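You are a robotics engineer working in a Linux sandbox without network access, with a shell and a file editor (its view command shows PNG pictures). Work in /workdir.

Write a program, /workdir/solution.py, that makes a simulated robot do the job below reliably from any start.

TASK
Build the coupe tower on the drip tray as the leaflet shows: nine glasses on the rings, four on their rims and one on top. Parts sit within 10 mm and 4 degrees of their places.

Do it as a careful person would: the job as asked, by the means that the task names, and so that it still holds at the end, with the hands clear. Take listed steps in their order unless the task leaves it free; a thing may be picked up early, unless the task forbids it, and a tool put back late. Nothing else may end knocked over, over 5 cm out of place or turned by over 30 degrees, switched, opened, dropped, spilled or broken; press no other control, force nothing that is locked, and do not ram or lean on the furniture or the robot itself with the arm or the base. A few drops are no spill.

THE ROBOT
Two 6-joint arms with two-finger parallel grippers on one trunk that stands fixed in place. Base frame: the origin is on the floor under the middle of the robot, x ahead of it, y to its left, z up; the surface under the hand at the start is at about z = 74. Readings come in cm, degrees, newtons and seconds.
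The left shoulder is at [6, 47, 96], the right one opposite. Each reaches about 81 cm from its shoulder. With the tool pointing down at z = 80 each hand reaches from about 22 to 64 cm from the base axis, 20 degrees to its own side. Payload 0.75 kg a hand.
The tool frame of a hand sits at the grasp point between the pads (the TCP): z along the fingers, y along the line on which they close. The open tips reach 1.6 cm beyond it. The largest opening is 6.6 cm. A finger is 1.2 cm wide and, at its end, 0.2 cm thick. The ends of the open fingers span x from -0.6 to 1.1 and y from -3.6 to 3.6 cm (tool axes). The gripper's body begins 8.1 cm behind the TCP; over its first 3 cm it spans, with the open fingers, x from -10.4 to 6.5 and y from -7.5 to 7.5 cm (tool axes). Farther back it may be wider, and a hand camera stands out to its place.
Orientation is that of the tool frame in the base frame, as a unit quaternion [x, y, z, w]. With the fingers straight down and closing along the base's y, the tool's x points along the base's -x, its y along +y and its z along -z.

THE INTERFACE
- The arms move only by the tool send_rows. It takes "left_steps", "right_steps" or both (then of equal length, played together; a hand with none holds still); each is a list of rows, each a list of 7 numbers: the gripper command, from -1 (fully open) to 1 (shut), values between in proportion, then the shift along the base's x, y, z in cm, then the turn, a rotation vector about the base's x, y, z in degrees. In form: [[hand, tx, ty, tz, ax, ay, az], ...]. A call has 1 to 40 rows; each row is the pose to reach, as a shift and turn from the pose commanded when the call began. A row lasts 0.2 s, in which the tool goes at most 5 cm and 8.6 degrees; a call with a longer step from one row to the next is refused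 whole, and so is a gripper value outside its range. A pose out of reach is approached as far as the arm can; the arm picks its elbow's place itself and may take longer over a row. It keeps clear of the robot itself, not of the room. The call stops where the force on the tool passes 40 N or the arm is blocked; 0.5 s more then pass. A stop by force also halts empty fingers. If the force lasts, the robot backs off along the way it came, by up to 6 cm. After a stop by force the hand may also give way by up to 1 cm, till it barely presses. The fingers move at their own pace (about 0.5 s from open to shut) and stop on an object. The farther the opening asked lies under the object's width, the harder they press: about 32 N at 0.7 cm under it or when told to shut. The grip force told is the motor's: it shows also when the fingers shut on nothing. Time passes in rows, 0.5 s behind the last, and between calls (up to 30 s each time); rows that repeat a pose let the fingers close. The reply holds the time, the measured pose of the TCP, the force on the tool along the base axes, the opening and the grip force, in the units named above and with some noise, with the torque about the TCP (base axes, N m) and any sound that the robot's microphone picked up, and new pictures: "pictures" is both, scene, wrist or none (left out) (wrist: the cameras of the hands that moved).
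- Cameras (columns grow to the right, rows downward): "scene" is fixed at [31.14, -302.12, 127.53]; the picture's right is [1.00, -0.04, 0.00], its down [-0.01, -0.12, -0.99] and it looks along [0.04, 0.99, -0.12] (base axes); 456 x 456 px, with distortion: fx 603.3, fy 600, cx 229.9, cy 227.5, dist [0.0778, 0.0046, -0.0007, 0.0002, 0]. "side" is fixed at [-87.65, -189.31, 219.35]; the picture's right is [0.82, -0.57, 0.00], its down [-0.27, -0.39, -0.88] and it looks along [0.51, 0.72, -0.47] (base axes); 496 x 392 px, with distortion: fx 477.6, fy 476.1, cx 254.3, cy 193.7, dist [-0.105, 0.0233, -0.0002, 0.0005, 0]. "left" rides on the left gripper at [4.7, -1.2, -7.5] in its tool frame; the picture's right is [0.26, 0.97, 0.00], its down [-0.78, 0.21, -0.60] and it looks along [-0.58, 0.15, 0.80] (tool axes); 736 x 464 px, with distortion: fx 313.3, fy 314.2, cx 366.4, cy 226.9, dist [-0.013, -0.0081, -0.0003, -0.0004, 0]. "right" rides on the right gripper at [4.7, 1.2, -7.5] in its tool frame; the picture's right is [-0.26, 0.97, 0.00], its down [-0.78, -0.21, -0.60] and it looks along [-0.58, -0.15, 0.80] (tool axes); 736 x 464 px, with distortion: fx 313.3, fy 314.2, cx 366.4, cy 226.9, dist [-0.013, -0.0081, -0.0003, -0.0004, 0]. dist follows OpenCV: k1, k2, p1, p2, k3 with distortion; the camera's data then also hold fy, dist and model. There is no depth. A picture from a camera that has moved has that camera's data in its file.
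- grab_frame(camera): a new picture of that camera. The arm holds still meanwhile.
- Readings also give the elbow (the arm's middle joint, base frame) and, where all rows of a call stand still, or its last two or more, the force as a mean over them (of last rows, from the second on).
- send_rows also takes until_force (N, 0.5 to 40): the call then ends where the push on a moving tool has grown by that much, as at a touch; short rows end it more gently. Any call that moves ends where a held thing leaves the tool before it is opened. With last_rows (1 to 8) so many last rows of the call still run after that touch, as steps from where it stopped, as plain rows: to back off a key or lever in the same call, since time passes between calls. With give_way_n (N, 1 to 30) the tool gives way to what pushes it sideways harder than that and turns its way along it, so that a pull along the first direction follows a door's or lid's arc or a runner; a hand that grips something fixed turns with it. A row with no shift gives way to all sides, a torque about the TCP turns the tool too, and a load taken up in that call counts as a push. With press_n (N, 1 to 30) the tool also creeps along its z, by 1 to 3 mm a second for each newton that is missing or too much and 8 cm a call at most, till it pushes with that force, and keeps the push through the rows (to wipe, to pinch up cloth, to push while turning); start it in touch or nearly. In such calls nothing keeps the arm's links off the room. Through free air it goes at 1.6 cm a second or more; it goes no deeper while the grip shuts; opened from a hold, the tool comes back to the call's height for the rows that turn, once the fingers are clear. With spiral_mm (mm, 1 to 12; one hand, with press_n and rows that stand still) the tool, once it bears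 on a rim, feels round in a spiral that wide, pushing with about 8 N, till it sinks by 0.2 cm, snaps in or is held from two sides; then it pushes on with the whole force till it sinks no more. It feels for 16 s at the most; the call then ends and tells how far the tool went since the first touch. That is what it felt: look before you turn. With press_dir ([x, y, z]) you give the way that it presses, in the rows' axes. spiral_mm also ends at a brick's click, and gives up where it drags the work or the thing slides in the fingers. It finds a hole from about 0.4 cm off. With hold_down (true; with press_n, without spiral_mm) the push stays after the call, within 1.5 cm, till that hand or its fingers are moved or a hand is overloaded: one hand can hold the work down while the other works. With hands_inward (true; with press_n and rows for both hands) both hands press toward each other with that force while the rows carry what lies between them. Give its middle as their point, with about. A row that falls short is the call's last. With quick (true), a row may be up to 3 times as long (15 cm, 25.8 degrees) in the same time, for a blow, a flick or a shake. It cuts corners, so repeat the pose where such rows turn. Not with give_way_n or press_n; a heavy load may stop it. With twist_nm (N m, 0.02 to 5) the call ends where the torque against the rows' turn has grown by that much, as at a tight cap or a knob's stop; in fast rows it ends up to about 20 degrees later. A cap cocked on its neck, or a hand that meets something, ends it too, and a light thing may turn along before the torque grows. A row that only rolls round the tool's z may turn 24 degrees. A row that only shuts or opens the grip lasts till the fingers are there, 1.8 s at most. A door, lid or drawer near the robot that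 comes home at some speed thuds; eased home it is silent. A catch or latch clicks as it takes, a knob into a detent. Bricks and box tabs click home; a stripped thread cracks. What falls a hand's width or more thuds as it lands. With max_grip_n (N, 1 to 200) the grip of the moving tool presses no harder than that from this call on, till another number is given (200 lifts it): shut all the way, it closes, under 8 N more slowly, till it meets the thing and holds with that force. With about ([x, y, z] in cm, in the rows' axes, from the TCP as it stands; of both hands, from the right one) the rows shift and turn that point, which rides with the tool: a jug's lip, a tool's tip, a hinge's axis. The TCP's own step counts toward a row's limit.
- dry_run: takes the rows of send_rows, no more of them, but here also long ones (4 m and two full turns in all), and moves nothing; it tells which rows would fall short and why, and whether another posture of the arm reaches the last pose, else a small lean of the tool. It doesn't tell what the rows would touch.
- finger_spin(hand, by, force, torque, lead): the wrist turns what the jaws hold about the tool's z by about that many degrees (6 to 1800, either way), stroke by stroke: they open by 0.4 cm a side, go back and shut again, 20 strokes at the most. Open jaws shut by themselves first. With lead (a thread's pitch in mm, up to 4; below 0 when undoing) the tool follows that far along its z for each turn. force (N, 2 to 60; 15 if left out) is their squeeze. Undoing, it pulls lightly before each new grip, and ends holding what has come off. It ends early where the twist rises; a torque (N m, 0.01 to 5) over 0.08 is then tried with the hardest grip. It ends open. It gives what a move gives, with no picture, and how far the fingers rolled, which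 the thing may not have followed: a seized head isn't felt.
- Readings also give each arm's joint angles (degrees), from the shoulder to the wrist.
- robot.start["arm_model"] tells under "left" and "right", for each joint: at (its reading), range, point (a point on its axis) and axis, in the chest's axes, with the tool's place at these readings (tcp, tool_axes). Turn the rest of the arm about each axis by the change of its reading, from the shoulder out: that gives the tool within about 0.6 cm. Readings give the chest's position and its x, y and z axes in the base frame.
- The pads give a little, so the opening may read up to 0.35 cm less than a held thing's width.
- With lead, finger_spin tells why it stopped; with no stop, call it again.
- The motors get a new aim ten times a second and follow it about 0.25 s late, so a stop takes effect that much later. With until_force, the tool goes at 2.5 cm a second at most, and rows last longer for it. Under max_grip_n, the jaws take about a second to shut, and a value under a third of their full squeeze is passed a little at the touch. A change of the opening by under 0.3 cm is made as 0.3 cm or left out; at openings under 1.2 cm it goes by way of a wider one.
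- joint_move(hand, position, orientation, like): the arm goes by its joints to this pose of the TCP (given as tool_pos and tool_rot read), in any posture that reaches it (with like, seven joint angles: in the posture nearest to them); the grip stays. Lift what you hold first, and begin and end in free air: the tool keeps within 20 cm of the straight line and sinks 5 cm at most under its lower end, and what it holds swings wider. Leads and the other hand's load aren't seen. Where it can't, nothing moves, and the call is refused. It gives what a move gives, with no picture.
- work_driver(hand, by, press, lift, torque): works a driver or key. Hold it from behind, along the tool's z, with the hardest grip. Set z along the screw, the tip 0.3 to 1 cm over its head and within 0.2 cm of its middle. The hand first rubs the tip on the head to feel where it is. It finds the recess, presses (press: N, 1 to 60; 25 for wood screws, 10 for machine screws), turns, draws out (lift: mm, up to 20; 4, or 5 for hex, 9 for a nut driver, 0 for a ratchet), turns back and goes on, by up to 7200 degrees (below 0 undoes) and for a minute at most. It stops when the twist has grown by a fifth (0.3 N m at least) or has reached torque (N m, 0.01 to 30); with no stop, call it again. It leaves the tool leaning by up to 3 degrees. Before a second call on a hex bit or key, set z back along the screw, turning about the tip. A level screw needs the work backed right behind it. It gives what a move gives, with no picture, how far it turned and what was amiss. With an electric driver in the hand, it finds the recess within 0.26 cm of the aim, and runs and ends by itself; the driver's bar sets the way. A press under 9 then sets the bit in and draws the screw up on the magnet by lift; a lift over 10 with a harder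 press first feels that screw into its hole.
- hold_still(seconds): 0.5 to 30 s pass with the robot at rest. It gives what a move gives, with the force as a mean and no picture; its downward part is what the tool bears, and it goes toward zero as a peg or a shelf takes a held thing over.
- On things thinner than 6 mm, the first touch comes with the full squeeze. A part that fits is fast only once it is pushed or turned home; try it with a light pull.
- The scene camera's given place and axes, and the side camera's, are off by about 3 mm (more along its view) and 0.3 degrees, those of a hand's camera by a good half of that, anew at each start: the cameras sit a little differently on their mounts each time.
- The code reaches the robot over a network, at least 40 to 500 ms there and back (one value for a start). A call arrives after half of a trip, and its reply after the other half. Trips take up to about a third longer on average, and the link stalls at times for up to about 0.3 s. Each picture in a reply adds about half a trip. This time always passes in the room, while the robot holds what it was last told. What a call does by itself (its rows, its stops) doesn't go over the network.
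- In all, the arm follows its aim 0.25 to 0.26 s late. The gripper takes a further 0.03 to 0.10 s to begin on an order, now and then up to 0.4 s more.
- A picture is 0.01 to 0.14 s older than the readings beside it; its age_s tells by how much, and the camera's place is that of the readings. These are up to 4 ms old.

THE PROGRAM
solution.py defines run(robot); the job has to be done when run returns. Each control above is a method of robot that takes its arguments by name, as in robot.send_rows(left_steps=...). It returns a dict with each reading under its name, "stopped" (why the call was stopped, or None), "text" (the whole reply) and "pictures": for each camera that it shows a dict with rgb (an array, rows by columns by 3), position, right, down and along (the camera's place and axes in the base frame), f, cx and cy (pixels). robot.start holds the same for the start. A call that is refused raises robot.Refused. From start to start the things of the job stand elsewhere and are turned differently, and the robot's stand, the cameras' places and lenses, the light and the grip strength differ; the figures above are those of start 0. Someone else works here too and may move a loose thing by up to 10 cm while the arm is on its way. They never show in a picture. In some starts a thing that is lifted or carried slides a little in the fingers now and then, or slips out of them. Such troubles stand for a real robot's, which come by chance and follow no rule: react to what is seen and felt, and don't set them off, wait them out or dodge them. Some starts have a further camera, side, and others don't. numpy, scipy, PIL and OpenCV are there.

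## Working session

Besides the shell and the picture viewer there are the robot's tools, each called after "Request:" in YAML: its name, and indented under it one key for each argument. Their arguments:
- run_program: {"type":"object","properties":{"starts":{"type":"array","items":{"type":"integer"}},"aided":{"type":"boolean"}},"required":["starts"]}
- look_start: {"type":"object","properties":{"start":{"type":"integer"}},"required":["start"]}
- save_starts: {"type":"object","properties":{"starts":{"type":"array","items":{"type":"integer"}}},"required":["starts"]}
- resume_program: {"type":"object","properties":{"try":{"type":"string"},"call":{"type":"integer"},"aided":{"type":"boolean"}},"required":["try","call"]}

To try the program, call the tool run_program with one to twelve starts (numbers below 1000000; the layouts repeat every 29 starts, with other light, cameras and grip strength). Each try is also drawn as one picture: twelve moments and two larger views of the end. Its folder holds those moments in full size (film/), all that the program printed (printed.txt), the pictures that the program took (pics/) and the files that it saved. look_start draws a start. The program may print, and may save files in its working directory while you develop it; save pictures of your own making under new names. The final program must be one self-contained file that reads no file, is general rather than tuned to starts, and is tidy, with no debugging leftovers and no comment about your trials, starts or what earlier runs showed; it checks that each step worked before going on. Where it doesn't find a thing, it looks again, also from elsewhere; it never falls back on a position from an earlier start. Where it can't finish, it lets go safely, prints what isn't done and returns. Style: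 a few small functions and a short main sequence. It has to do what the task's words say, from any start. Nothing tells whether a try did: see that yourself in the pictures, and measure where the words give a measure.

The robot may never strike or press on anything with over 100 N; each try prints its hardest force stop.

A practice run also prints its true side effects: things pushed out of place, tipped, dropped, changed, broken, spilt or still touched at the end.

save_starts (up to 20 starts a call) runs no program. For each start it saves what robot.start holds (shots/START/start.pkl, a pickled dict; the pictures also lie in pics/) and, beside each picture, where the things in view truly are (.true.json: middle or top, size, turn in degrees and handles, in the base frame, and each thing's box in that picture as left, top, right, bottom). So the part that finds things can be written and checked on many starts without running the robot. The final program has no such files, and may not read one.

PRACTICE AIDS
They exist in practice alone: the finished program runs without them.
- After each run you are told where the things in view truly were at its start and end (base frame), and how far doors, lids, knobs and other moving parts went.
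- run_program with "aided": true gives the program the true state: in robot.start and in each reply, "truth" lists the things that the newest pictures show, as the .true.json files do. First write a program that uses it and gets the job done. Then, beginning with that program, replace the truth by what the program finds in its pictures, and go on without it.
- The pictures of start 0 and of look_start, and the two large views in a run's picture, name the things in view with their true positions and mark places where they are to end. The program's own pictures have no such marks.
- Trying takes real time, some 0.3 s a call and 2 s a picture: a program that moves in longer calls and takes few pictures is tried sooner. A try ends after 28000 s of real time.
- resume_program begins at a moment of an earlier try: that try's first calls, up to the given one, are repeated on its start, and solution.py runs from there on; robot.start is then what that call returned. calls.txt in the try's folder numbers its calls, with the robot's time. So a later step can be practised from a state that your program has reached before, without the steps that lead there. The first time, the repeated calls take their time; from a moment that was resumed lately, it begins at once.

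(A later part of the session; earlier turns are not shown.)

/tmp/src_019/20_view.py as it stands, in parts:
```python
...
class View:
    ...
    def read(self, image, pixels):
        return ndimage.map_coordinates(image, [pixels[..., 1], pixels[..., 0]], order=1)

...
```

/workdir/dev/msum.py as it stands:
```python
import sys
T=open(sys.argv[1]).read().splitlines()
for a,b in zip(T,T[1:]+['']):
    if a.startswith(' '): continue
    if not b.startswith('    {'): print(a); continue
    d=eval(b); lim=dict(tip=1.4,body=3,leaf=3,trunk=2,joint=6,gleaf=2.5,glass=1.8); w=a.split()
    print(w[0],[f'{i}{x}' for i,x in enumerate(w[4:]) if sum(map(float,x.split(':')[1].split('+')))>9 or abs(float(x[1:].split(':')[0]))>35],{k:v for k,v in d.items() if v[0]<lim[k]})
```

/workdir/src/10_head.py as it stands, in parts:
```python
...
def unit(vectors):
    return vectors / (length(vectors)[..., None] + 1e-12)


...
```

```bash
cd /workdir; cat src/40_arm.py src/50_survey.py
```

```text
# ---------------------------------------------------------------- the arms

# Expected size of an arm's errors: joint offsets, shoulder shift, camera shift and turn, sag, stand tilt.
ERROR_SPREAD = np.r_[np.full(6, 3 * DEG), 3, 3, 1.5, np.full(3, 0.15), np.full(3, 0.25 * DEG),
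                     np.full(3, 0.5 * DEG), np.full(2, 0.2 * DEG)]
# Half the lag that friction leaves between each joint and its command.
USUAL_PLAY = np.array([0.15, 1.15, 0.42, 0.25, 0.15, 0.2]) * DEG


def joint_errors(q, errors):
    """What has to be added to the joints' readings: fixed offsets and the sag under the arm's weight."""
    fore = np.sin(q[..., 1] + q[..., 2])
    loads = [0 * fore, np.sin(q[..., 1]) + 0.6 * fore, fore, 0 * fore, np.sin(q[..., 1] + q[..., 2] + q[..., 4]), 0 * fore]
    return errors[:6] + np.stack(loads, -1) * [0, errors[15], errors[16], 0, errors[17], 0]


class Arm:
    """One arm, moved in true coordinates: its errors and its joints' friction are allowed for."""

    def __init__(self, robot, name):
        self.robot, self.name = robot, name
        self.side = 1 if name == 'left' else -1
        self.shoulder = np.array(robot.start['arm_model'][name]['point'][1]) + np.round(robot.start['chest position'], 1)
        self.errors, self.sightings = np.zeros(len(ERROR_SPREAD)), []
        self.take(robot.start)
        position, axes = self.read_pose
        camera, camera_axes = self.camera_as_read(robot.start['pictures'][name])
        self.mount = axes.T @ (camera - position), axes.T @ camera_axes
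        self.opening = FULL_OPENING
        self.play = np.stack([np.zeros(6), USUAL_PLAY], 1)
        self.play_cov = np.array([np.diag([0.3 * DEG, 0.4 * b]) ** 2 for b in USUAL_PLAY])
        self.command, self.slack = self.q, np.zeros(6)

    def take(self, reply):
        self.read_pose = (np.array(reply[self.name + '_tool_pos']),
                          Rotation.from_quat(reply[self.name + '_tool_rot']).as_matrix())
        self.q = inverse(self.read_pose[0] - self.shoulder, self.read_pose[1])
        self.width = reply[self.name + '_width']

    @staticmethod
    def camera_as_read(picture):
        axes = np.column_stack([picture['right'], picture['down'], picture['along']])
        return np.array(picture['position'], float), Rotation.from_matrix(axes).as_matrix()

    def tool(self, q=None, errors=None):
        """The true pose of the tool at these joint readings."""
        q, errors = self.q if q is None else q, self.errors if errors is None else errors
        position, axes = forward(q + joint_errors(q, errors))
        stand = turn([*errors[18:20], 0])
        return self.shoulder + errors[6:9] + position @ stand.T, stand @ axes

    def camera(self, q, errors):
        position, axes = self.tool(q, errors)
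        return position + axes @ (self.mount[0] + errors[9:12]), axes @ turn(errors[12:15]) @ self.mount[1]

    def joints(self, position, axes):
        """The joint readings at which the tool truly has this pose."""
        stand = turn([*self.errors[18:20], 0])
        q = inverse((position - self.shoulder - self.errors[6:9]) @ stand, stand.T @ axes, 12 * DEG)
        return q - joint_errors(q - self.errors[:6], self.errors)

    def look(self):
        picture = self.robot.grab_frame(camera=self.name)['pictures'][self.name]
        camera, camera_axes = self.camera_as_read(picture)
        axes = camera_axes @ self.mount[1].T
        q = inverse(camera - axes @ self.mount[0] - self.shoulder, axes)
        return View(picture, q, self.camera(q, self.errors), self.tool(q), self.width)

    def calibrate(self, view, seen, information, tray):
        """Takes in a view in which the tray, whose pose is known, was seen at another."""
        blur = np.diag(np.r_[np.full(3, 0.03), np.full(3, 0.06 * DEG)] ** 2)
        weight = np.linalg.cholesky(np.linalg.inv(np.linalg.inv(information) + blur)).T
        self.sightings.append((view.q, view.axes.T @ (seen[0] - view.position), view.axes.T @ seen[1], *tray, weight))
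        q, local, local_axes, middles, tray_axes, weights = map(np.array, zip(*self.sightings))

        def misses(errors):
            position, axes = self.camera(q, errors)
            miss = np.c_[position + apply(axes, local) - middles, turn_between(axes @ local_axes, tray_axes)]
            return np.r_[apply(weights, miss).ravel(), errors / ERROR_SPREAD]

        self.errors = least_squares(misses, self.errors, x_scale=ERROR_SPREAD, loss='soft_l1', f_scale=3).x

    def resync(self):
        """Makes the commanded pose known by commanding the present one outright."""
        position, axes = self.read_pose
        self.command, self.slack = self.q, np.zeros(6)
        try:
            self.take(self.robot.joint_move(hand=self.name, position=position.tolist(),
                                            orientation=Rotation.from_matrix(axes).as_quat().tolist()))
        except self.robot.Refused:
            self.play_cov[:, 0, 0] += DEG ** 2

    def send(self, commands):
        """Plays joint commands as rows, one each; says whether the arm could follow them all the way."""
        position, axes = forward(self.command)
        positions, all_axes = forward(np.array(commands))
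        rows = np.c_[np.full(len(commands), 1 - 2 * self.opening / FULL_OPENING), positions - position,
                     turn_between(all_axes, axes) / DEG]
        reply = self.robot.send_rows(**{self.name + '_steps': rows.tolist()})
        self.command = commands[-1]
        self.take(reply)
        fell_short = 'out of reach' in reply['text']
        if fell_short or reply['stopped']:
            self.resync()
        if reply['stopped']:
            raise Trouble(f'the {self.name} arm stopped: {reply["stopped"]}')
        return not fell_short

    def follow(self, path, pace=3.0):
        """Goes through joint postures at pace cm a row, each command leading its joint by the play."""
        start, commands = self.q, [self.command]
        for old, new in zip([self.q, *path], path):
            count = row_count(old, new, pace)
            for q in np.linspace(old, new, count + 1)[1:]:
                self.slack = np.clip(self.slack + (new - old) / count / (0.1 * DEG), -1, 1)
                command = q + self.play[:, 0] + self.play[:, 1] * self.slack
                commands += list(np.linspace(commands[-1], command, row_count(commands[-1], command, 4.4) + 1)[1:])
        commands = commands[1:] + commands[-1:]
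        if all(self.send(commands[first:first + 40]) for first in range(0, len(commands), 40)):
            self.learn_play(np.abs(self.q - start).max())

    def learn_play(self, travel):
        """A small Kalman filter for each joint: command - reading = offset + play * slack."""
        for i, (slack, cov) in enumerate(zip(self.slack, self.play_cov)):
            cov += np.diag([0.03 * DEG + 0.01 * travel, USUAL_PLAY[i] * (0.02 + 0.1 * travel)]) ** 2
            h = np.array([1, slack])
            gain = cov @ h / (h @ cov @ h + (0.06 * DEG) ** 2)
            self.play[i] += gain * (self.command[i] - self.q[i] - h @ self.play[i])
            cov -= np.outer(gain, h @ cov)
        self.play[:, 0] = np.clip(self.play[:, 0], -4 * DEG, 4 * DEG)
        self.play[:, 1] = np.clip(self.play[:, 1], 0.3 * USUAL_PLAY, 2 * USUAL_PLAY)

    def line(self, position, axes, pace=2.0):
        """Moves the tool straight to a pose."""
        start, start_axes = self.tool()
        shares = np.linspace(0, 1, 2 + int(length(position - start) / 2))[1:, None]
        self.follow(self.joints(start + shares * (position - start),
                                turn(shares * turn_between(axes, start_axes)) @ start_axes), pace)

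    def settle(self, position, axes):
        """Takes up what the tool still lacks to a pose."""
        for allowed in (0.4, 0.5, 0.6):
            if length(position - self.tool()[0]) < allowed:
                return
            self.line(position, axes, 0.8)
        if length(position - self.tool()[0]) > 0.7:
            raise Trouble(f'the {self.name} hand does not get where it should be')

    @property
    def holds(self):
        return self.opening == 0 and self.width > 0.1

    def fingers(self, opening):
        self.opening = opening
        self.send([self.command] * 3)


def row_count(q0, q1, pace):
    """How many rows a move between two postures takes at pace cm and 1.7 * pace degrees a row."""
    positions, axes = forward(np.linspace(q0, q1, 5))
    longest = max(length(np.diff(positions, axis=0)).max(), length(turn_between(axes[1:], axes[:-1])).max() / DEG / 1.7)
    return max(1, int(np.ceil(4 * longest / pace)))


# ---------------------------------------------------------------- looking round

def posture_to_see(arm, point, height, swing=0.0, roll=0.0, lean=0.0):
    """A posture whose camera, about height above a point, has it in the part clear of the fingers."""
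    toward = point - arm.shoulder
    leans, pulls = (a.ravel() for a in np.meshgrid(np.arange(-20, 51, 5) * DEG, np.arange(0, 21, 2.0)))
    axes = about_z(direction(toward) + swing) @ about_y(np.pi - leans) @ about_z(roll)
    ray = axes @ arm.mount[1] @ unit(np.array([0, -0.33, 1]))
    position = point + ray * height / ray[:, 2:] - axes @ arm.mount[0] - pulls[:, None] * unit(toward * [1, 1, 0])
    q = arm.joints(position, axes)
    cost = np.abs(leans - lean) / DEG + 3 * pulls + 50 * np.maximum(10 - joint_margin(q) / DEG, 0)
    return q[cost.argmin()]


def park(arm):
    """Draws the arm back, high over its own side of the table."""
    arm.follow([np.array([-15 * arm.side, -2, 88, 0, 85, 0]) * DEG], 4.0)


def find_tray(arm, around):
    """Looks about a point till the rings are seen; returns the tray's middle and axes."""
    for x, y in ((0, 0), (10, 0), (-10, 0), (0, 18), (0, -18), (15, 15), (15, -15)):
        spot = around + [x, y, 0]
        for _ in range(3):
            arm.follow([posture_to_see(arm, spot, 32, lean=10 * DEG)], 4.0)
            view = arm.look()
            middle, axes, _, shares = fit_tray(view, *search_tray(view, spot, 22))
            spot = np.array([*middle[:2], MAT_Z])
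            if (shares > 0.4).sum() >= 7:
                return spot, about_z(direction(axes[:, 0]))
            if shares.mean() < 0.25:
                break
    raise Trouble('the drip tray was not found')


def tray_stays(arm, table):
    """Says whether the tray is still where it was; if not, its new place is taken."""
    middle, axes = find_tray(arm, table.tray[0])
    if length(middle - table.tray[0]) < 0.5 and length(turn_between(axes, table.tray[1])) < 2 * DEG:
        return True
    table.tray, table.tower = (middle, axes), {}
    return False


def calibrate(arm, table):
    """Views the empty tray from many postures, from which the arm learns its errors; says whether it did."""
    views = [(32, 0, 0, 10), (28, 20, 50, 15), (23, -15, 95, 25), (32, 10, 130, 10), (23, 25, 80, 35),
             (25, -25, 20, 30), (23, 10, -40, 10), (34, -20, -90, 25), (24, 15, -100, 30), (26, 0, -80, 10)]
    for height, swing, roll, lean in views:
        arm.follow([posture_to_see(arm, table.tray[0], height, swing * DEG, roll * DEG, lean * DEG)], 4.0)
        view = arm.look()
        guess = search_tray(view, table.tray[0], 3.5) if len(arm.sightings) < 3 else table.tray
        middle, axes, information, shares = fit_tray(view, *guess)
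        if shares.sum() > 3:
            arm.calibrate(view, (middle, axes), information, table.tray)
    done = len(arm.sightings) >= 6 and tray_stays(arm, table)
    park(arm)
    return done
```

```bash
cd /workdir; cat src/60_plan.py
```

```text
# ---------------------------------------------------------------- planning

# The leaflet's order, as row (far first), column and layer.
STEPS = [(row, column, 0) for row in (1, 0, -1) for column in (0, 1, -1)]
STEPS += [(row, column, 1) for row in (0.5, -0.5) for column in (0.5, -0.5)] + [(0, 0, 2)]
PITCH = RING_PITCH + 0.2                   # leaves a little more air between the bowls
CARRY_Z = MAT_Z + 2 * HEIGHT + 2.5         # a carried rim: its foot clears the coupes that stand
PINCH_OPENING = 2.3
WORK_HALF, OTHER_THINGS = 49.0, 13.0       # this far aside from the tray, other things stand this high


class Table:
    """What is where: the tray (middle, axes), the spare coupes' rims and, by step, those in the tower."""

    def __init__(self):
        self.tray, self.spare, self.tower = None, [], {}
        self.mishaps = []                      # where a hand was when a move went wrong

    def place(self, step, pitch=PITCH):
        row, column, layer = STEPS[step]
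        return self.tray[0] + self.tray[1] @ [row * pitch, column * pitch, (layer + 1) * HEIGHT]

    def from_tray(self, points):
        return (points - self.tray[0]) @ self.tray[1]

    def tops(self, but):
        """The tops of all coupes but the one whose rim is at a point; one that lies counts twice."""
        others = [rim for rim in (*self.spare, *self.tower.values()) if length(rim.middle - but) > 4]
        tops = [rim.middle + UP * BOWL_RADIUS * rim.lies for rim in others]
        return np.reshape(tops + [rim.foot + UP * BOWL_RADIUS for rim in others if rim.lies], (-1, 3))

    def room(self, points, but):
        """How far it is from points to the nearest coupe, up to what is ample."""
        return length((points[..., None, :] - self.tops(but))[..., :2]).min(-1, initial=16)

    def side(self, step):
        """The side whose arm should fill a step's place; the middle ones are shared out."""
        row, column, layer = STEPS[step]
        nearer = 1 if self.tray[0][1] > 0 else -1
        return np.sign(column) or (nearer if row == 1 or layer == 2 else -nearer)

    def free_side(self, step, side):
        """The way from a step's place toward the robot and outward, as far as no neighbour stands there."""
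        row, column, layer = STEPS[step]
        taken, outward = [STEPS[other] for other in self.tower], np.sign(column) or side
        is_free = [(row - 1, column, layer) not in taken, (row, column + outward, layer) not in taken, False]
        return self.tray[1] @ unit(np.array([-1, outward, 0]) * is_free)

    def free_spot(self, side, rim, z):
        """A handy place with room around it, on one side of the tray, for this rim at height z."""
        spots = np.array([[x, y * side, z - MAT_Z] for x in range(-12, 9, 2) for y in range(23, 38, 2)])
        spots, handy = self.tray[0] + spots @ self.tray[1].T, [38, self.tray[0][1] + 29 * side, z]
        return spots[np.argmax(self.room(spots, rim) - 0.1 * length(spots - handy))]

    def take_stock(self, rims):
        """Keeps the best seen of these rims as the spares; says whether all coupes are accounted for."""
        known = list(self.tower.values())
        for rim in sorted(rims, key=lambda rim: -rim.traced):
            if all(length(rim.middle - other.middle) > 5.8 for other in known):
                known.append(rim)
        self.spare = known[len(self.tower):len(STEPS)]
        return len(known) >= len(STEPS)

    def sits_well(self, step, strictly):
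        """Whether a step's coupe is within the task's limits or, strictly, also leaves its neighbours room."""
        rim = self.tower.get(step)
        if rim is None or strictly and length((rim.middle - self.place(step))[:2]) > 0.42:
            return False
        return length(rim.middle - self.place(step, RING_PITCH)) < 0.9 and rim.tilt < 4 * DEG


def coupe_axes(spin):
    """A spin is the heading toward which a coupe is tipped, how far, and its turn about the stem."""
    heading, tilt, yaw = np.moveaxis(spin, -1, 0)
    return about_z(heading) @ about_y(tilt) @ about_z(yaw - heading)


class Grip:
    """The tool's pose against a coupe, measured from the middle of its rim."""

    def __init__(self, offset, axes, by_stem=False):
        self.offset, self.axes, self.by_stem = offset, axes, by_stem

    def pose(self, rim, spin, back=0.0):
        axes = coupe_axes(spin)
        return rim + apply(axes, self.offset - np.multiply.outer(back, self.axes[:, 2])), axes @ self.axes

    def shows_rim(self, arm, back=0.0):
        """Whether the hand's camera looks into the bowl steeply enough to measure the rim."""
        return unit(self.offset + self.axes @ (arm.mount[0] - [0, 0, back]))[2] > 0.18


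def pinch(arm, lean):
    """One finger inside the bowl's wall and one outside. Leaning along the rim, they reach on to keep off it."""
    out, slope = np.array([0.0, -arm.side, 0.0]), WALL_SLOPE * np.cos(lean)
    down = -UP * np.cos(slope) - out * np.sin(slope)
    y = -arm.side * (out * np.cos(slope) - UP * np.sin(slope))
    z = down * np.cos(lean) - np.array([np.sin(lean), 0, 0])
    axes = np.column_stack([np.cross(y, z), y, z])
    onward = np.array([-0.45 * np.tan(lean) * abs(np.tan(lean)), 0, 0])
    return Grip(out * WALL_RADIUS + down * 0.7 + onward - axes @ PAD_MIDDLE, axes)


def stem_grip(lean, roll):
    """The fingers across the stem of a coupe that lies, leaning along it."""
    axes = about_y(np.pi / 2 + lean) @ about_z(roll)
    return Grip(-UP * STEM_DROP - axes @ PAD_MIDDLE, axes, by_stem=True)


def grips(arm, rim):
    """The ways to take a coupe, each with what speaks against it. The stem serves only to shift one that lies."""
    leans = (-44, 44, -51, 51, -58, 58) if rim.lies else (0, -12, 12, -22, 22, -30, -37, -44, -51, -58)
    stems = product((0, -22, 22), (0, 180)) if rim.lies else ()
    return ([((lean / 20) ** 2 + 15 * (abs(lean) > 40), pinch(arm, lean * DEG)) for lean in leans]
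            + [(30 + abs(lean) / 3, stem_grip(lean * DEG, roll * DEG)) for lean, roll in stems])


def hand_points():
    """Points on the hand (tool frame) and the room that each should keep."""
    fingers = np.vstack([np.linspace(FINGER[0], FINGER[1], 6), FINGER[2:4]]).reshape(-1, 3) + [0, PINCH_OPENING / 2, 0]
    rail = [[x, y, -8.1] for x in (-3, 3) for y in (2.5, 5, 7.5)]
    cameras = [[x, y, z] for x, z in ((-6, -8.1), (-8.9, -8.1), (-10.4, -9.5), (-10.4, -13), (6.5, -8.1), (5.3, -6.8)) for y in (0, 2.3)]
    wrist = [[x, 3.5, z] for x in (-4, 4) for z in (-14, -19, -24)]
    half = np.vstack([fingers, rail, cameras, wrist])
    points = np.vstack([half, half * [1, -1, 1]])
    return points, np.clip(1.0 - 0.2 * points[:, 2], 1.0, 2.5)


HAND_POINTS, HAND_ROOM = hand_points()


def hand_at(position, axes):
    return position[..., None, :] + HAND_POINTS @ np.swapaxes(axes, -1, -2)


def strain(arm, position, axes):
    """What speaks against tool poses on the robot's part: joint limits, the trunk, a hand far from upright."""
    q = arm.joints(position, axes)
    margin = joint_margin(q) / DEG
    into_trunk = (TRUNK_CORNER - arm.shoulder - hand_at(*forward(q))).min(-1).max(-1)
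    return (np.maximum(12 - margin, 0) ** 2 / 10 + 4 * np.maximum(into_trunk + 2.5, 0) ** 2
            + 1000 * ((margin < 0) | (into_trunk > 0)) + 10 * (1 + axes[..., 2, 2]))


def crowding(table, tops, rim, position, axes):
    """What speaks against tool poses at a rim on the table's part: coupes, the leaflet, whatever else is there."""
    points = hand_at(position, axes)
    apart = points[..., None, :] - tops[length(tops[:, :2] - rim[:2]) < 32]
    gap = np.hypot(np.maximum(length(apart[..., :2]) - BOWL_RADIUS, 0), np.maximum(apart[..., 2], 0)).min(-1, initial=9)
    (ahead, aside, high), own = np.moveaxis(table.from_tray(points), -1, 0), table.from_tray(rim)
    floor = (TABLE_Z + TRAY_EDGE * (np.maximum(abs(ahead), abs(aside)) < TRAY_HALF + 1)
             + OTHER_THINGS * (abs(aside) > max(WORK_HALF, abs(own[1]) + 4)))
    squeeze = np.maximum(1 - np.minimum(gap, points[..., 2] - floor) / HAND_ROOM, 0).max(-1)
    into_leaflet = np.minimum(np.minimum(ahead - 13 - 0.15 * high, 29 - high),
                              min(abs(own[1]), 40) - abs(aside) if own[0] > 13 else 9)
    return (60 * squeeze ** 2 + 1000 * (squeeze > 0.8) + np.maximum(into_leaflet, 0).max(-1) ** 2 / 2
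            + sum(6 * (length(position - mishap) < 2.5) for mishap in table.mishaps))


class Move:
    """A coupe's way to a step's place or, in a grip that leans too far for that, to a free spot."""

    def __init__(self, arm, table, step, rim, grip):
        self.arm, self.table, self.grip = arm, table, grip
        self.rim, self.lies, self.is_detour = rim.middle, rim.lies, -grip.axes[2, 2] < np.cos(41 * DEG)
        self.place = table.place(step)
        if self.is_detour:
            self.place = table.free_spot(arm.side, self.rim, TABLE_Z + (BOWL_RADIUS if grip.by_stem else HEIGHT))
        self.free_side = table.free_side(step, arm.side)
        self.is_nudge = length(self.rim - self.place) < 3
        above = [*self.rim[:2], self.rim[2] + 1 if self.is_nudge else CARRY_Z]
        spins, costs = self.spins_at(self.rim, above, rim.tipping)
        self.spin, self.cost = spins[costs.argmin()], costs.min()

    def spins_at(self, rim, above, tipping):
        """All spins of the coupe at a spot, and what speaks against going in, out and above it with each."""
        ahead = tipping[0] if self.grip.by_stem else direction(rim - self.arm.shoulder)
        yaws = np.arange(-175, 176, 7) * DEG
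        spins = tipping + np.outer(ahead + yaws, UP)
        poses = self.grip.pose(np.array([rim, rim, rim, rim, above]), spins[:, None], np.array([0, 2, 5, 9, 0]))
        costs = (strain(self.arm, *poses) + crowding(self.table, self.table.tops(but=self.rim), rim, *poses)).max(1)
        return spins, costs + ndimage.uniform_filter1d(np.minimum(costs - costs.min(), 30), 3) / 2 + yaws ** 2 / 6

    def end_tipping(self):
        """Upright, unless it is held by the stem: then it stays on its side and comes to face outward."""
        heading, tilt, _ = self.spin
        to_outward = (110 * DEG * self.arm.side - heading + np.pi) % (2 * np.pi) - np.pi
        return np.array([heading + np.clip(to_outward, -2, 2), tilt, 0] if self.grip.by_stem else [heading, 0, 0])

    def gate(self, z):
        """A point in front of the leaflet, on the way from the coupe to the shoulder."""
        toward = (self.arm.shoulder - self.rim) * [1, 1, 0]
        return np.array([*self.rim[:2], z]) + toward * max(self.rim[0] - self.table.tray[0][0] - 2, 0) / -toward[0]

    def way(self):
        """Points from above the coupe's spot to beside its place, each with the share of the turning done."""
        gate, entry, tops = self.gate(0), self.place + 4 * self.free_side, self.table.tops(but=self.rim)
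        passed = length((np.linspace(gate, entry, 30)[:, None] - tops)[..., :2]).min(0) < 2 * BOWL_RADIUS + 2
        z = max(CARRY_Z + HEIGHT * self.lies, self.place[2] + 3, *(tops[passed, 2] + HEIGHT + 2.5))
        corners = np.array([[*self.rim[:2], CARRY_Z, 0], [*gate[:2], z, 0], [*entry[:2], z, 1],
                            [*(self.place + 1.2 * self.free_side + 3 * UP), 1]])
        counts = 2 + (length(np.diff(corners, axis=0) * [1, 1, 1, 25]) / 3).astype(int)
        way = np.vstack([corners[0], *(np.linspace(*leg)[1:] for leg in zip(corners, corners[1:], counts))])
        return way[:, :3], way[:, 3:]

    def route(self):
        """The rims and the best spins along the way, and what speaks against them."""
        if self.is_nudge:
            return self.place[None] + UP, self.spin[None], 1000 * self.is_detour
        rims, shares = self.way()
        ends, costs = self.spins_at(self.place, rims[shares.argmax()], self.end_tipping())
        spins = self.spin + shares * (ends[:, None] - self.spin)
        q = self.arm.joints(*self.grip.pose(rims, spins))
        margin, jump = joint_margin(q).min(1) / DEG, np.abs(np.diff(q, axis=1)).max((1, 2)) / DEG
        no_room = self.is_detour and self.table.room(self.place, self.rim) < 8.5 + 4.5 * self.grip.by_stem
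        costs += np.maximum(12 - margin, 0) ** 2 / 20 + 1000 * ((margin < -3) | (jump > 50) | no_room)
        return rims, spins[costs.argmin()], costs.min()


def rank(arm, table, step, rim):
    """Low for a coupe on the tray, for one that stands handy and for the arm whose turn it is."""
    ends = table.from_tray(np.array([rim.middle, rim.foot]))[:, :2]
    on_tray, aside = np.abs(ends).max(1).min() < RING_PITCH + 2 * BOWL_RADIUS, ends[0, 1] * arm.side
    ease = min(abs(aside) - 16, 3 * (60 - length((rim.middle - arm.shoulder)[:2])))
    return 100 * (arm.side != table.side(step)) + 100 * (aside < -10) + 300 * (not on_tray) + 30 * rim.lies + ease / 2


def plan(arms, table, step):
    """The handiest move toward filling a step's place."""
    in_the_way = [rim for rim in table.spare
                  if length((np.array([rim.middle, rim.foot]) - table.place(step))[:, :2]).min() < 2 * BOWL_RADIUS]
    rims = [table.tower[step]] if step in table.tower else in_the_way or table.spare
    options = [(rank(arm, table, step, rim) + cost, arm, rim, grip)
               for arm in arms for rim in rims for cost, grip in grips(arm, rim)]
    best = (900, None)
    for cost, arm, rim, grip in sorted(options, key=lambda option: option[0]):
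        if cost < best[0]:
            move = Move(arm, table, step, rim, grip)
            cost += move.cost + (move.route()[2] if cost + move.cost < best[0] else 0)
            best = min(best, (cost, move), key=lambda option: option[0])
    if best[1] is None:
        raise Trouble('no coupe can be brought to the next place')
    return best[1]
```

```bash
cd /workdir; cat src/70_build.py; cat dev/harness.py dev/build.sh
```

```text
# ---------------------------------------------------------------- taking stock

def look_at(arm, point, height, roll=0):
    arm.follow([posture_to_see(arm, point, height, roll=roll * arm.side * DEG)], 4.0)
    return arm.look()


def survey(arms, table, roll=0):
    """Looks over the table from more and more places; says whether all the coupes are accounted for."""
    usual = [(-8, 24), (8, 24), (22, 28), (18, 42), (4, 40), (-10, 40)]
    further = [(8, 6), (-6, 6), (-20, 4), (-18, 20), (0, 18), (14, 18), (14, 34), (30, 38), (10, 52), (-4, 52), (-18, 36), (0, 32)]
    rims = []
    for spots, height, more_roll in ((usual, 28, 0), (further, 32, 0), (usual + further, 32, 50)):
        views = []
        for arm in arms:
            views += [look_at(arm, table.tray[0] + [x, y * arm.side, HEIGHT], height, roll + more_roll) for x, y in spots]
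            park(arm)
        rims += [rim for view in views for rim in search_rims(view, TABLE_Z + HEIGHT)]
        if not table.take_stock(rims):
            rims += search_lying(views, table.tray[0])
        if table.take_stock(rims):
            return True
    return False


def inspect(arm, table, last):
    """Measures the coupe just set down, and any of its layer that has stirred; strikes off those that are gone."""
    steps = [last] + [step for step in table.tower if step != last and STEPS[step][2] == STEPS[last][2]]
    before = {step: table.tower.pop(step, None) for step in steps}
    for roll, target in product((0, 50, -50), steps):
        if target not in table.tower:
            view = look_at(arm, table.place(target), 22, roll)
            rim = best_rim(view, table.place(target), spread=LOOSE)
            if rim.found and rim.in_view > 0.7 and abs(rim.middle[2] - table.place(target)[2]) < 1:
                table.tower[target] = rim
            for step in set(steps[1:]) - set(table.tower):
                rim = fit_rim(view, before[step].middle)
                if rim.found and length(rim.middle - before[step].middle) < 0.3:
                    table.tower[step] = before[step]
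    park(arm)


# ---------------------------------------------------------------- moving a coupe

def pick_up(move):
    """Closes in on the coupe, by sight where its rim can be seen, and shuts the fingers on it."""
    arm = move.arm
    arm.fingers(PINCH_OPENING)
    arm.follow([arm.joints(*move.grip.pose(move.gate(max(move.rim[2], CARRY_Z - 7)), move.spin, 9))], 4.0)
    for back in (9, 4, 2.2, 0.7, 0):
        arm.line(*move.grip.pose(move.rim, move.spin, back), 3.0 if back > 3 else 1.0)
        if back != 0.7 and move.grip.shows_rim(arm, back):
            rim = best_rim(arm.look(), move.rim, coupe_axes(move.spin), LOOSE if move.lies else STANDING)
            if not rim.found or length(rim.middle - move.rim) > (1.5 if back or move.lies else 0.6):
                raise Trouble('a coupe is not where it was')
            move.rim, move.spin = rim.middle, rim.tipping + UP * move.spin
    arm.settle(*move.grip.pose(move.rim, move.spin))
    arm.fingers(0)
    if not arm.holds:
        raise Trouble('the fingers shut on nothing')


def measure_grip(move, is_new=False):
    """Sees how the coupe sits in the fingers just now."""
    if not move.arm.holds:
        raise Trouble('the coupe has left the fingers')
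    if not move.grip.shows_rim(move.arm):
        return
    view = move.arm.look()
    position, axes = view.tool
    glass = axes @ move.grip.axes.T
    middle = position - glass @ move.grip.offset
    held, slid = fit_rim(view, middle, glass, HELD_FAST), best_rim(view, middle, glass, SLID)
    rim = slid if is_new or slid.traced > held.traced + 0.08 else held
    if rim.found:
        move.grip = Grip(rim.axes.T @ (position - rim.middle), rim.axes.T @ axes)


def carry(move):
    """Lifts the coupe and brings it to just above its place; returns its spin there."""
    arm = move.arm
    position, axes = arm.tool()
    arm.line(position + UP * (0.8 if move.is_nudge else 2), axes, 1.0)
    measure_grip(move, is_new=True)
    if not move.is_nudge:
        arm.line(*move.grip.pose(np.array([*move.rim[:2], CARRY_Z]), move.spin))
        measure_grip(move)
    rims, spins, _ = move.route()
    arm.follow(arm.joints(*move.grip.pose(rims, spins)))
    return spins[-1]


def lower(move, place, spin):
    """Eases the coupe down, coming in from the free side, till its foot touches."""
    for height in (1.2, 0.4, -0.1):
        measure_grip(move)
        move.arm.line(*move.grip.pose(place + UP * height + move.free_side * 0.35 * max(height, 0), spin), 0.8)
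    measure_grip(move)
    move.arm.settle(*move.grip.pose(place - 0.1 * UP, spin))


def let_go(arm):
    """Opens the fingers and draws them out along their length."""
    arm.fingers(PINCH_OPENING)
    position, axes = arm.tool()
    for back, pace in ((1.0, 0.8), (3, 1.0), (9, 3.0)):
        arm.line(position - back * axes[:, 2], axes, pace)


def take_back(move):
    """Retraces the route with a coupe that is still held, and lowers it where it stood."""
    arm = move.arm
    path = arm.joints(*move.grip.pose(*move.route()[:2]))
    arm.follow(path[length(path - arm.q).argmin()::-1])
    arm.line(*move.grip.pose(move.rim + UP * (1 if move.is_nudge else 3), move.spin))
    lower(move, move.rim, move.spin)


def bring(move):
    """Makes one move; says whether it went through. Either way it ends with an empty hand."""
    try:
        pick_up(move)
        lower(move, move.place, carry(move))
        return True
    except Trouble as trouble:
        print(f'Trying again: {trouble}.')
        move.table.mishaps.append(move.arm.tool()[0])
        for _ in range(3):
            with suppress(Trouble):
                if move.arm.holds:
                    take_back(move)
                break
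        return False
    finally:
        let_go(move.arm)


# ---------------------------------------------------------------- the job

def prepare(arms, table):
    """Gets the hands up, finds the tray and calibrates both arms on it."""
    for arm in arms:
        arm.resync()
        position, axes = arm.tool()
        arm.line(np.maximum(position, [-np.inf, -np.inf, 102]), axes, 3.0)
        park(arm)
    for _ in range(3):
        for arm in arms:
            arm.errors, arm.sightings = 0 * arm.errors, []
        table.tray = find_tray(arms[0], np.array([45, 0, MAT_Z]))
        if all(calibrate(arm, table) for arm in arms):
            return
    raise Trouble('the arms could not be calibrated on the rings')


def fill(arms, table, step, attempt):
    """One attempt at a step's place, after which it is known again where the coupes are."""
    at_hand = [rim for rim in table.spare if table.from_tray(rim.middle)[1] * table.side(step) > 0 and not rim.lies]
    if step not in table.tower and not at_hand:
        survey(arms, table)
    move = plan(arms, table, step)
    placed = bring(move) and not move.is_detour
    table.spare = [rim for rim in table.spare if length(rim.middle - move.rim) > 4]
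    if not placed:
        park(move.arm)
    if step == 0 and len(table.tower) < 2:
        placed &= tray_stays(move.arm, table)
    expected = {*table.tower, step} if placed else {*table.tower}
    inspect(move.arm, table, step)
    gone = expected - {*table.tower}
    if gone or not placed:
        if not survey(arms, table, roll=-20 * attempt % 60) and gone:
            raise Trouble('a coupe has gone from the tower')


def build(arms, table):
    """Fills the places in the leaflet's order, and resets any coupe that does not sit well."""
    attempts, step = [0] * len(STEPS), 0
    while wrong := [s for s in range(len(STEPS)) if not table.sits_well(s, strictly=s == step and attempts[s] < 3)]:
        step = wrong[0]
        if attempts[step] == 7:
            raise Trouble(f'coupe {step + 1} could not be set in its place')
        fill(arms, table, step, attempts[step])
        attempts[step] += 1


def run(robot):
    arms, table = [Arm(robot, 'left'), Arm(robot, 'right')], Table()
    try:
        prepare(arms, table)
        survey(arms, table)
        build(arms, table)
        print('The tower stands.')
    except (Trouble, robot.Refused) as trouble:
        print(f'Not done: {trouble}. {len(table.tower)} of {len(STEPS)} coupes are in the tower.')
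        for arm in arms:
            with suppress(Trouble, robot.Refused):
                let_go(arm)
                park(arm)

# ---- dev harness
import pickle, time
LOG = []
def note(kind, **k):
    LOG.append(dict(kind=kind, **k))
class Spy:
    def __init__(s, robot):
        s._r = robot; s.start = robot.start; s.Refused = robot.Refused; s.n = 0; s.truth = {}; s.clock = 0
    def __getattr__(s, name):
        f = getattr(s._r, name)
        def call(**k):
            r = f(**k); s.n += 1; s.last = r; s.clock = r.get('clock', s.clock)
            return r
        return call
_look, _follow, _fingers = Arm.look, Arm.follow, Arm.fingers
def _caller():
    import sys
    f = sys._getframe(2); out = []
    while f and len(out) < 3:
        out.append(f.f_code.co_name); f = f.f_back
    return out
def look(s):
    v = _look(s); r = s.robot.last; pic = dict(r['pictures'][s.name])
    pic['rgb'] = cv2.imencode('.png', pic['rgb'])[1]
    v.index = len(LOG)
    note('look', arm=s.name, n=s.robot.n, pic=pic, q=v.q, camera=(v.position, v.axes), tool=v.tool, width=s.width, truth=r.get('truth'), errors=s.errors.copy(), mount=s.mount, shoulder=s.shoulder, by=_caller(), clock=s.robot.clock)
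    return v
def follow(s, path, *a, **k):
    q0 = s.q; play = s.play.copy(); c0 = s.command
    try:
        return _follow(s, path, *a, **k)
    finally:
        note('move', arm=s.name, n=s.robot.n, q0=q0, c0=c0, path=np.array(path), q=s.q, command=s.command, slack=s.slack, play=play, err=s.tool()[0] - s.tool(path[-1])[0], tool=s.tool(), width=s.width, text=s.robot.last['text'], stopped=s.robot.last['stopped'], by=_caller(), clock=s.robot.clock)
def fingers(s, *a, **k):
    try:
        return _fingers(s, *a, **k)
    finally:
        note('fingers', arm=s.name, n=s.robot.n, q=s.q, tool=s.tool(), width=s.width, text=s.robot.last['text'], by=_caller(), clock=s.robot.clock)
Arm.look, Arm.follow, Arm.fingers = look, follow, fingers
_run = run
def run(robot):
    t = time.process_time()
    try:
        _run(Spy(robot))
    finally:
        score(robot)
        note('end', cpu=time.process_time() - t, start={k: v for k, v in robot.start.items() if k != 'pictures'})
        pickle.dump(LOG, open('log.pkl', 'wb'))
_find_tray, _plan, _measure, _inspect, _survey = find_tray, plan, measure_grip, inspect, survey
def find_tray(*a):
    i = len(LOG); t = _find_tray(*a); note('tray', tray=t)
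    if len(LOG) - i > 3: print('tray looks', (len(LOG) - i) // 2)
    return t
def plan(arms, table, step):
    m = _plan(arms, table, step)
    note('plan', step=step, arm=m.arm.name, rim=m.rim, yaw=m.spin[2], spin=m.spin, rights=m.lies, detour=m.is_detour, grip=(m.grip.offset, m.grip.axes), cost=m.cost, place=m.place, nudge=m.is_nudge)
    if m.is_detour: print('shifts' if m.grip.by_stem else 'rights' if m.lies else 'fetches', m.arm.name, m.rim.round(1), (m.spin / DEG).round(), 'lean', round(np.arcsin(-m.grip.axes[0, 2]) / DEG), 'cost', round(m.cost), 'call', m.arm.robot.n)
    if m.is_nudge: print('nudge', step, (m.rim - m.place).round(2))
    return m
def measure_grip(move, is_new=False):
    old = move.grip; i = len(LOG)
    try:
        _measure(move, is_new)
    finally:
        new = move.grip
        note('held', look=i, old=(old.offset, old.axes), grip=(new.offset, new.axes), found=new is not old)
        foot = lambda g: g.axes.T @ (-UP * HEIGHT - g.offset)
        if new is old and new.shows_rim(move.arm): print('unseen in hand, call', move.arm.robot.n)
        elif not is_new and length(foot(new) - foot(old)) > 0.3: print('slid', move.arm.robot.n, (foot(new) - foot(old)).round(2))
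def inspect(arm, table, last):
    r = _inspect(arm, table, last)
    note('inspect', step=last, ok=r, tower={s: v.__dict__ for s, v in table.tower.items()})
    return r
def survey(arms, table, **k):
    i = len(LOG)
    try:
        return _survey(arms, table, **k)
    finally:
        note('survey', spare=[r.__dict__ for r in table.spare]); print('survey', sum(l['kind'] == 'look' for l in LOG[i:]), 'views', len(table.spare), 'spare', *[('lying', r.middle.round(1).tolist(), round(float(r.traced), 2)) for r in table.spare if r.lies])

def score(robot):
    T = robot.grab_frame(camera='scene').get('truth')
    if not T: return
    trays = [t for l in LOG if l['kind'] == 'look' and l['truth'] for t in l['truth'] if t['name'] == 'drip tray']
    C = [t for t in T if t['name'] == 'coupe']; note('final', truth=T)
    if not trays or not C: return
    c = np.array(trays[-1]['centre'][:2] + [74.45]); R = about_z((trays[-1]['yaw'] + 90) * DEG)
    P = np.array([c + R @ [r * 7.7, k * 7.7, l * 8.9 + 4.45] for r, k, l in STEPS])
    e = length(P[:, None] - np.array([t['centre'] for t in C])).min(1)
    print('SCORE', len(C), 'worst', e.max().round(2), 'tilt', max(t['tilt'] for t in C), 'tray', trays[-1]['centre'])
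#!/bin/bash
cd /workdir; cat src/*.py dev/harness.py > solution.py; python3 -c "import ast;ast.parse(open('solution.py').read())"; wc -l solution.py
```

```bash
cd /workdir; python3 - <<'E'
p='src/60_plan.py'; s=open(p).read()
s=s.replace("""        return unit(self.offset + self.axes @ (arm.mount[0] - [0, 0, back]))[2] > 0.18
""","""        return not self.by_stem and unit(self.offset + self.axes @ (arm.mount[0] - [0, 0, back]))[2] > 0.18
""")
open(p,'w').write(s)
E
cd dev; cat mock.py mock2.py; (time (seq 0 28 | xargs -P 2 -n 1 python3 mock.py > /tmp/mock_all.txt)); python3 msum.py /tmp/mock_all.txt
```

```text
# kinematic dry run of the planner and all motions on the 29 layouts, with true obstacles
import json,glob,sys,time,pickle
src=''.join(open(f).read() for f in sorted(glob.glob('/workdir/src/*.py')))
exec(compile(src,'src','exec'))
np.set_printoptions(precision=1,suppress=True,linewidth=220)
def note(*a,**k): pass
def layout(s):
    T={}
    for f in glob.glob(f'/workdir/shots/{s}/pics/*.true.json'):
        for t in json.load(open(f))['things']: T[(t['name'],tuple(t['centre']))]=t
    T=list(T.values())
    tr=[t for t in T if t['name']=='drip tray']; tray=np.array((tr[0]['centre'][:2] if tr else [48.5,7])+[MAT_Z])
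    lf=[t for t in T if t['name'].startswith('tower')]
    lf=(np.array(lf[0]['centre']),(lf[0]['yaw']+90)*DEG) if lf else (np.array([tray[0]+27,tray[1],87.3]),0)
    return tray,lf,[np.array(t['centre'][:2]+[82.9]) for t in T if t['name']=='coupe'],pickle.load(open(f'/workdir/shots/{s}/start.pkl','rb'))
def leaf_gap(P,lf):
    l=(P-[*lf[0][:2],74])@about_z(lf[1]); x,y,z=l.T
    def seg(a,b):
        a,b=np.array(a),np.array(b); p=np.c_[x,z]; t=np.clip((p-a)@(b-a)/((b-a)@(b-a)),0,1); return length(p-a-t[:,None]*(b-a))
    d=np.minimum(seg((-9.65,0),(LT,26.5)),seg((9.65,0),(LT,26.5)))
    d[(z<26.5)&(x>-9.65+(LT+9.65)*z/26.5)&(x<9.65+(LT-9.65)*z/26.5)]=0
    return np.hypot(d,np.maximum(abs(y)-21,0)).min()
LT=2.0
def cyl_gap(P,rims):
    if not len(rims): return 99
    a=P[:,None]-np.array(rims); r=length(a[...,:2]); z=a[...,2]
    return np.hypot(np.maximum(r-3.7,0),np.maximum(z,0)).min()
class R:
    Refused=Exception
class MArm(Arm):
    def resync(s): pass
    def settle(s,*a): pass
    def fingers(s,o):
        s.opening=o; s.width=max(o,.35); W=s.W; p,a=s.tool()
        if o==0:
            i=int(length(np.array(W['g'])-p).argmin()); g=W['g'].pop(i); W['held']=(a.T@(g-p),a.T)
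        elif W['held'] is not None:
            W['g'].append(p+a@W['held'][0]); W['held']=None
    def follow(s,path,pace=3):
        W=s.W; by=sys._getframe(1); by=by.f_back if by.f_code.co_name in('line',) else by; name=by.f_code.co_name
        if name in('look_at','park'): name+='<'+by.f_back.f_code.co_name
        for old,new in zip([s.q,*path],path):
            n=row_count(old,new,2.0); W['rows']+=row_count(old,new,pace)
            for q in np.linspace(old,new,n+1)[1:]:
                p,a=s.tool(q); H=HAND_POINTS.copy(); f=H[:,2]>-6.7; H[f,1]+=np.sign(H[f,1])*(s.opening-PINCH_OPENING)/2
                wr=p-a[:,2]*20; el=s.shoulder+(about_z(q[0])@about_y(q[1]))[:,2]*UPPER_ARM
                P=np.vstack([p+H@a.T,np.linspace(wr,el,8)-UP*4])
                G=W['g']; near=[g for g in G if not(name in('pick_up','let_go','put_down') and length(np.cross(g-p,a[:,2]))<4.6 and (g-p)@a[:,2]>-1.5)]
                def rec(k,v):
                    if v<W['min'].get(k,(99,))[0]: W['min'][k]=(round(float(v),1),name,len([g for g in G if abs(g[:2]-W['tray'][:2]).max()<10]))
                rec('tip',cyl_gap(P[:len(H)][f],near)); rec('body',cyl_gap(np.vstack([P[:len(H)][~f],P[len(H):]]),G)); rec('leaf',leaf_gap(P,W['lf'])); rec('trunk',-(TRUNK_CORNER-s.shoulder-hand_at(*forward(q))).min(-1).max()); rec('joint',joint_margin(q)/DEG if name not in('rise','park<run') or W['n'] else 99)
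                if W['held'] is not None:
                    g=p+a@W['held'][0]; Q=np.vstack([g+circle(16)*3.7,g+circle(16)*3-UP*8.9]); rec('gleaf',leaf_gap(Q,W['lf']))
                    if length(g-W['place'])>3.2: rec('glass',cyl_gap(Q,G))
        s.q=path[-1]
    def look(s):
        v=R(); v.tool=s.tool(); v.index=0; v.arm=s; return v
def best_rim(view,middle,axes=np.eye(3),*a,**k): return Rim(middle,axes,1,1)
fit_rim=best_rim
def search_rims(view,z,*a): return [Rim(g,np.eye(3),1,1) for g in view.arm.W['g'] if abs(g[2]-z)<1]
def search_lying(*a): return []
def calibrate_mock(arm,tray):
    for height, swing, roll, lean in [(32, 0, 0, 10), (28, 20, 50, 15), (23, -15, 95, 25), (32, 10, 130, 10), (23, 25, 80, 35), (25, -25, 20, 30),(23, 10, -40, 10), (34, -20, -90, 25), (24, 15, -100, 30), (26, 0, -80, 10)]:
        arm.follow([posture_to_see(arm, tray[0], height, swing * DEG, roll * DEG, lean * DEG)], 4.0)
def sim(s,verbose=False):
    tray,lf,G,st=layout(s); r=R(); r.start=st
    W=dict(g=list(G),held=None,lf=lf,min={},rows=0,tray=tray,n=0)
    arms=[MArm(r,n) for n in('left','right')]
    for a in arms: a.W=W; p,ax=a.tool(); a.line(np.maximum(p,[-999,-999,102]),ax); park(a)
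    W['n']=1
    t=Table(); t.tray=(tray,np.eye(3))
    for a in arms: calibrate_mock(a,t.tray); park(a)
    survey(arms,t); out=[]; t0=time.time()
    while len(t.tower)<len(G):
        step=len(t.tower); assert len(out)<20; m=plan(arms,t,step); W['place']=m.place
        lean=np.arcsin(-m.grip.axes[0,2])/DEG; out.append(f"{m.arm.name[0]}{lean:.0f}:{m.cost:.0f}+{m.route()[2]:.0f}")
        pick_up(m); lower(m,m.place,carry(m)); let_go(m.arm)
        t.spare=[g for g in t.spare if length(g.middle-m.rim)>4]; t.tower.update({} if m.is_detour else {step:Rim(m.place,np.eye(3),1,1)}); t.spare+=[Rim(m.place,np.eye(3),1,1)]*int(m.is_detour)
        look_at(m.arm,m.place,22); park(m.arm)
    print(s,len(G),W['rows'],round(time.time()-t0),' '.join(out)); print('   ',W['min'],flush=True)
if __name__=='__main__':
    import os
    if os.environ.get('CROSS'):
        _rank=rank; SIDES=np.random.default_rng(int(os.environ['CROSS'])+int(sys.argv[1])).choice([1,-1],14)
        def rank(arm,table,step,rim): return _rank(arm,table,step,rim)+200*(arm.side!=SIDES[step])
    for s in map(int,sys.argv[1:]):
        try: sim(s)
        except Trouble as e: print(s,'TROUBLE',e)
# feasibility and clearances of righting a lying coupe when the tower has 13
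import sys; args=sys.argv[1:]; sys.argv=['x']
exec(open('mock.py').read().split("if __name__")[0])
GL=np.vstack([circle(16)*3.7,circle(16)*3-UP*8.9])
class LArm(MArm):
    def fingers(s,o):
        s.opening=o; s.width=max(o,.35); W=s.W; p,a=s.tool()
        if o==0: W['held']=(a.T@(W['rim'].middle-p),a.T@W['rim'].axes)
        elif W['held'] is not None: W['g'].append(p+a@W['held'][0]); W['held']=None
    def follow(s,path,pace=3):
        W=s.W; by=sys._getframe(1); by=by.f_back if by.f_code.co_name in('line',) else by; name=by.f_code.co_name
        def rec(k,v):
            if v<W['min'].get(k,(99,))[0]: W['min'][k]=(round(float(v),1),name)
        for old,new in zip([s.q,*path],path):
            for q in np.linspace(old,new,row_count(old,new,2.0)+1)[1:]:
                p,a=s.tool(q); H=hand_at(p,a); wr=p-a[:,2]*20; el=s.shoulder+(about_z(q[0])@about_y(q[1]))[:,2]*UPPER_ARM
                P=np.vstack([H,np.linspace(wr,el,8)-UP*4]); G=W['g'] if name!='let_go' else W['g'][:13]
                rec('hand',cyl_gap(P,G)); rec('leaf',leaf_gap(P,W['lf'])); rec('floor',(P[:,2]-74-12*(P[:,1]<tray[1]-51.5)).min()); rec('joint',joint_margin(q)/DEG)
                rec('trunk',-(TRUNK_CORNER-s.shoulder-hand_at(*forward(q))).min(-1).max())
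                if W['held'] is not None:
                    Q=p+a@W['held'][0]+GL@(a@W['held'][1]).T; rec('gleaf',leaf_gap(Q,W['lf'])); rec('glass',cyl_gap(Q,G) if Q[:,2].min()>77 else 9)
        s.q=path[-1]
rng=np.random.default_rng(int(args[0])); bad=stems=0; N=int(args[1])
for k in range(N):
    s=int(rng.integers(29)); tray,lf,G,st=layout(s); r=R(); r.start=st
    if s==22: continue
    t=Table(); t.tray=(tray,np.eye(3)); t.tower={i:Rim(t.place(i),np.eye(3),1,1) for i in range(13)}
    while True:
        c=G[rng.integers(len(G))]+[*rng.normal(0,4,2),0]; h=rng.uniform(0,360); ax=about_z(h*DEG)@ON_ITS_SIDE
        rim=Rim(np.array([*c[:2],77.7])+4.4*ax[:,2]*[1,1,0],ax,1,1); Q=rim.middle+GL@ax.T
        if np.abs(Q-tray)[:,:2].max(1).min()>12.5 and leaf_gap(Q,lf)>0 and Q[:,0].min()>17: break
    t.spare=[rim]; W=dict(g=[x.middle for x in t.tower.values()],held=None,lf=lf,min={},rim=rim)
    arms=[LArm(r,n) for n in('left','right')]
    for a in arms: a.W=W; park(a)
    W['min']={}
    head=f"{s} {rim.middle[:2]} rel {(rim.middle-tray)[:2]} h {h:.0f}"
    try:
        for _ in range(4):
            m=plan(arms,t,13); pick_up(m); lower(m,m.place,carry(m)); let_go(m.arm); park(m.arm)
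            if not m.grip.by_stem: break
            head+=f' STEM {m.arm.name[0]} {m.cost:.0f}+{m.route()[2]:.0f}'; W['g'].pop(); W['rim']=Rim(m.place,coupe_axes(m.route()[1][-1]),1,1); t.spare=[W['rim']]; stems+=1
    except Trouble: bad+=1; print(head,'NO PLAN'); continue
    flag={k:v for k,v in W['min'].items() if v[0]<dict(hand=2,leaf=2,floor=1,joint=3,trunk=1,gleaf=1,glass=1)[k]}
    if flag or m.cost+m.route()[2]>14 or head.count('STEM')>1: print(head,m.arm.name[0],'lean %.0f cost %.0f+%.0f'%(np.arcsin(-m.grip.axes[0,2])/DEG,m.cost,m.route()[2]),flag or '')
print('no plan',bad,'stems',stems,'of',N)
1 [] {}
0 ['3r-30:12+2', '11l-37:18+2'] {'body': (2.9, 'pick_up', 3), 'gleaf': (2.3, 'carry', 3)}
2 ['5r-37:8+2'] {}
3 [] {}
4 [] {}
5 ['7l12:9+1'] {}
7 [] {}
6 ['2r-37:10+2', '13l-37:35+5'] {'leaf': (2.4, 'pick_up', 13), 'joint': (3.9, 'carry', 13)}
8 [] {}
9 [] {}
10 [] {}
11 ['11l-37:18+2'] {}
12 ['4l12:10+1'] {}
13 [] {}
14 [] {}
15 [] {}
16 [] {'tip': (1.3, 'pick_up', 5)}
17 [] {}
18 [] {}
19 [] {}
20 [] {}
21 [] {}
22 ['0l-37:9+6'] {'joint': (4.8, 'carry', 0), 'gleaf': (0.0, 'carry', 0)}
23 [] {}
24 [] {}
25 [] {'joint': (5.2, 'sim', 0)}
26 [] {}
27 [] {}
28 ['6r-37:6+2'] {}
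real	0m52.038s
user	1m34.187s
sys	0m6.511s
```

```bash
cd /workdir/dev; (python3 mock2.py 2 100 > /tmp/m2a.txt &  python3 mock2.py 3 100 > /tmp/m2b.txt; wait); cat /tmp/m2a.txt /tmp/m2b.txt | cut -c1-200
```

```text
13 [63.2 24.1] rel [19.7 22.1] h 318 STEM l 12+1 l lean 44 cost 3+3 {'leaf': (0.9, 'pick_up')}
18 [62.3 30.7] rel [23.8 33.7] h 55 l lean 58 cost 17+12 
5 [57.9 32.1] rel [19.4 30.1] h 39 l lean 51 cost 10+5 
2 [22.   8.3] rel [-16.5  11.3] h 217 STEM l 15+0 l lean 44 cost 2+3 {'hand': (1.3, 'pick_up')}
19 [67.3 28.8] rel [18.8 21.8] h 269 STEM l 2+0 l lean 44 cost 4+3 {'gleaf': (0.5, 'carry')}
no plan 0 stems 71 of 100
6 [82.6 37.6] rel [34.1 30.6] h 255 NO PLAN
12 [70.3 29.2] rel [26.8 27.2] h 335 STEM l 2+11 l lean 44 cost 3+3 {'hand': (1.5, 'let_go'), 'gleaf': (0.3, 'carry')}
16 [ 38.2 -58.1] rel [ -0.3 -55.1] h 325 STEM r 0+0 r lean 44 cost 2+3 {'floor': (-9.6, 'pick_up')}
15 [ 25.7 -50.9] rel [-12.8 -47.9] h 149 r lean 58 cost 34+13 {'floor': (0.5, 'pick_up'), 'trunk': (0.4, 'pick_up')}
12 [78.6 36.9] rel [35.1 34.9] h 85 NO PLAN
0 [69.7 35.9] rel [21.2 28.9] h 189 l lean 44 cost 11+3 
18 [ 59.2 -31.2] rel [ 20.7 -28.2] h 177 r lean 51 cost 13+5 {'leaf': (1.3, 'pick_up')}
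23 [63.6 38.1] rel [20.1 36.1] h 177 l lean 44 cost 18+3 
10 [ 32.5 -54.3] rel [ -6.  -51.3] h 254 STEM r 0+0 r lean 44 cost 2+3 {'floor': (0.7, 'pick_up')}
no plan 2 stems 50 of 100
```

```bash
cd /workdir; dev/build.sh; rm -rf /tmp/src_021; cp -r src /tmp/src_021; df -h /workdir | tail -1; du -sh runs
```

```text
1124 solution.py
/dev/vda        252G   16G   66G  19% /
14G	runs
```

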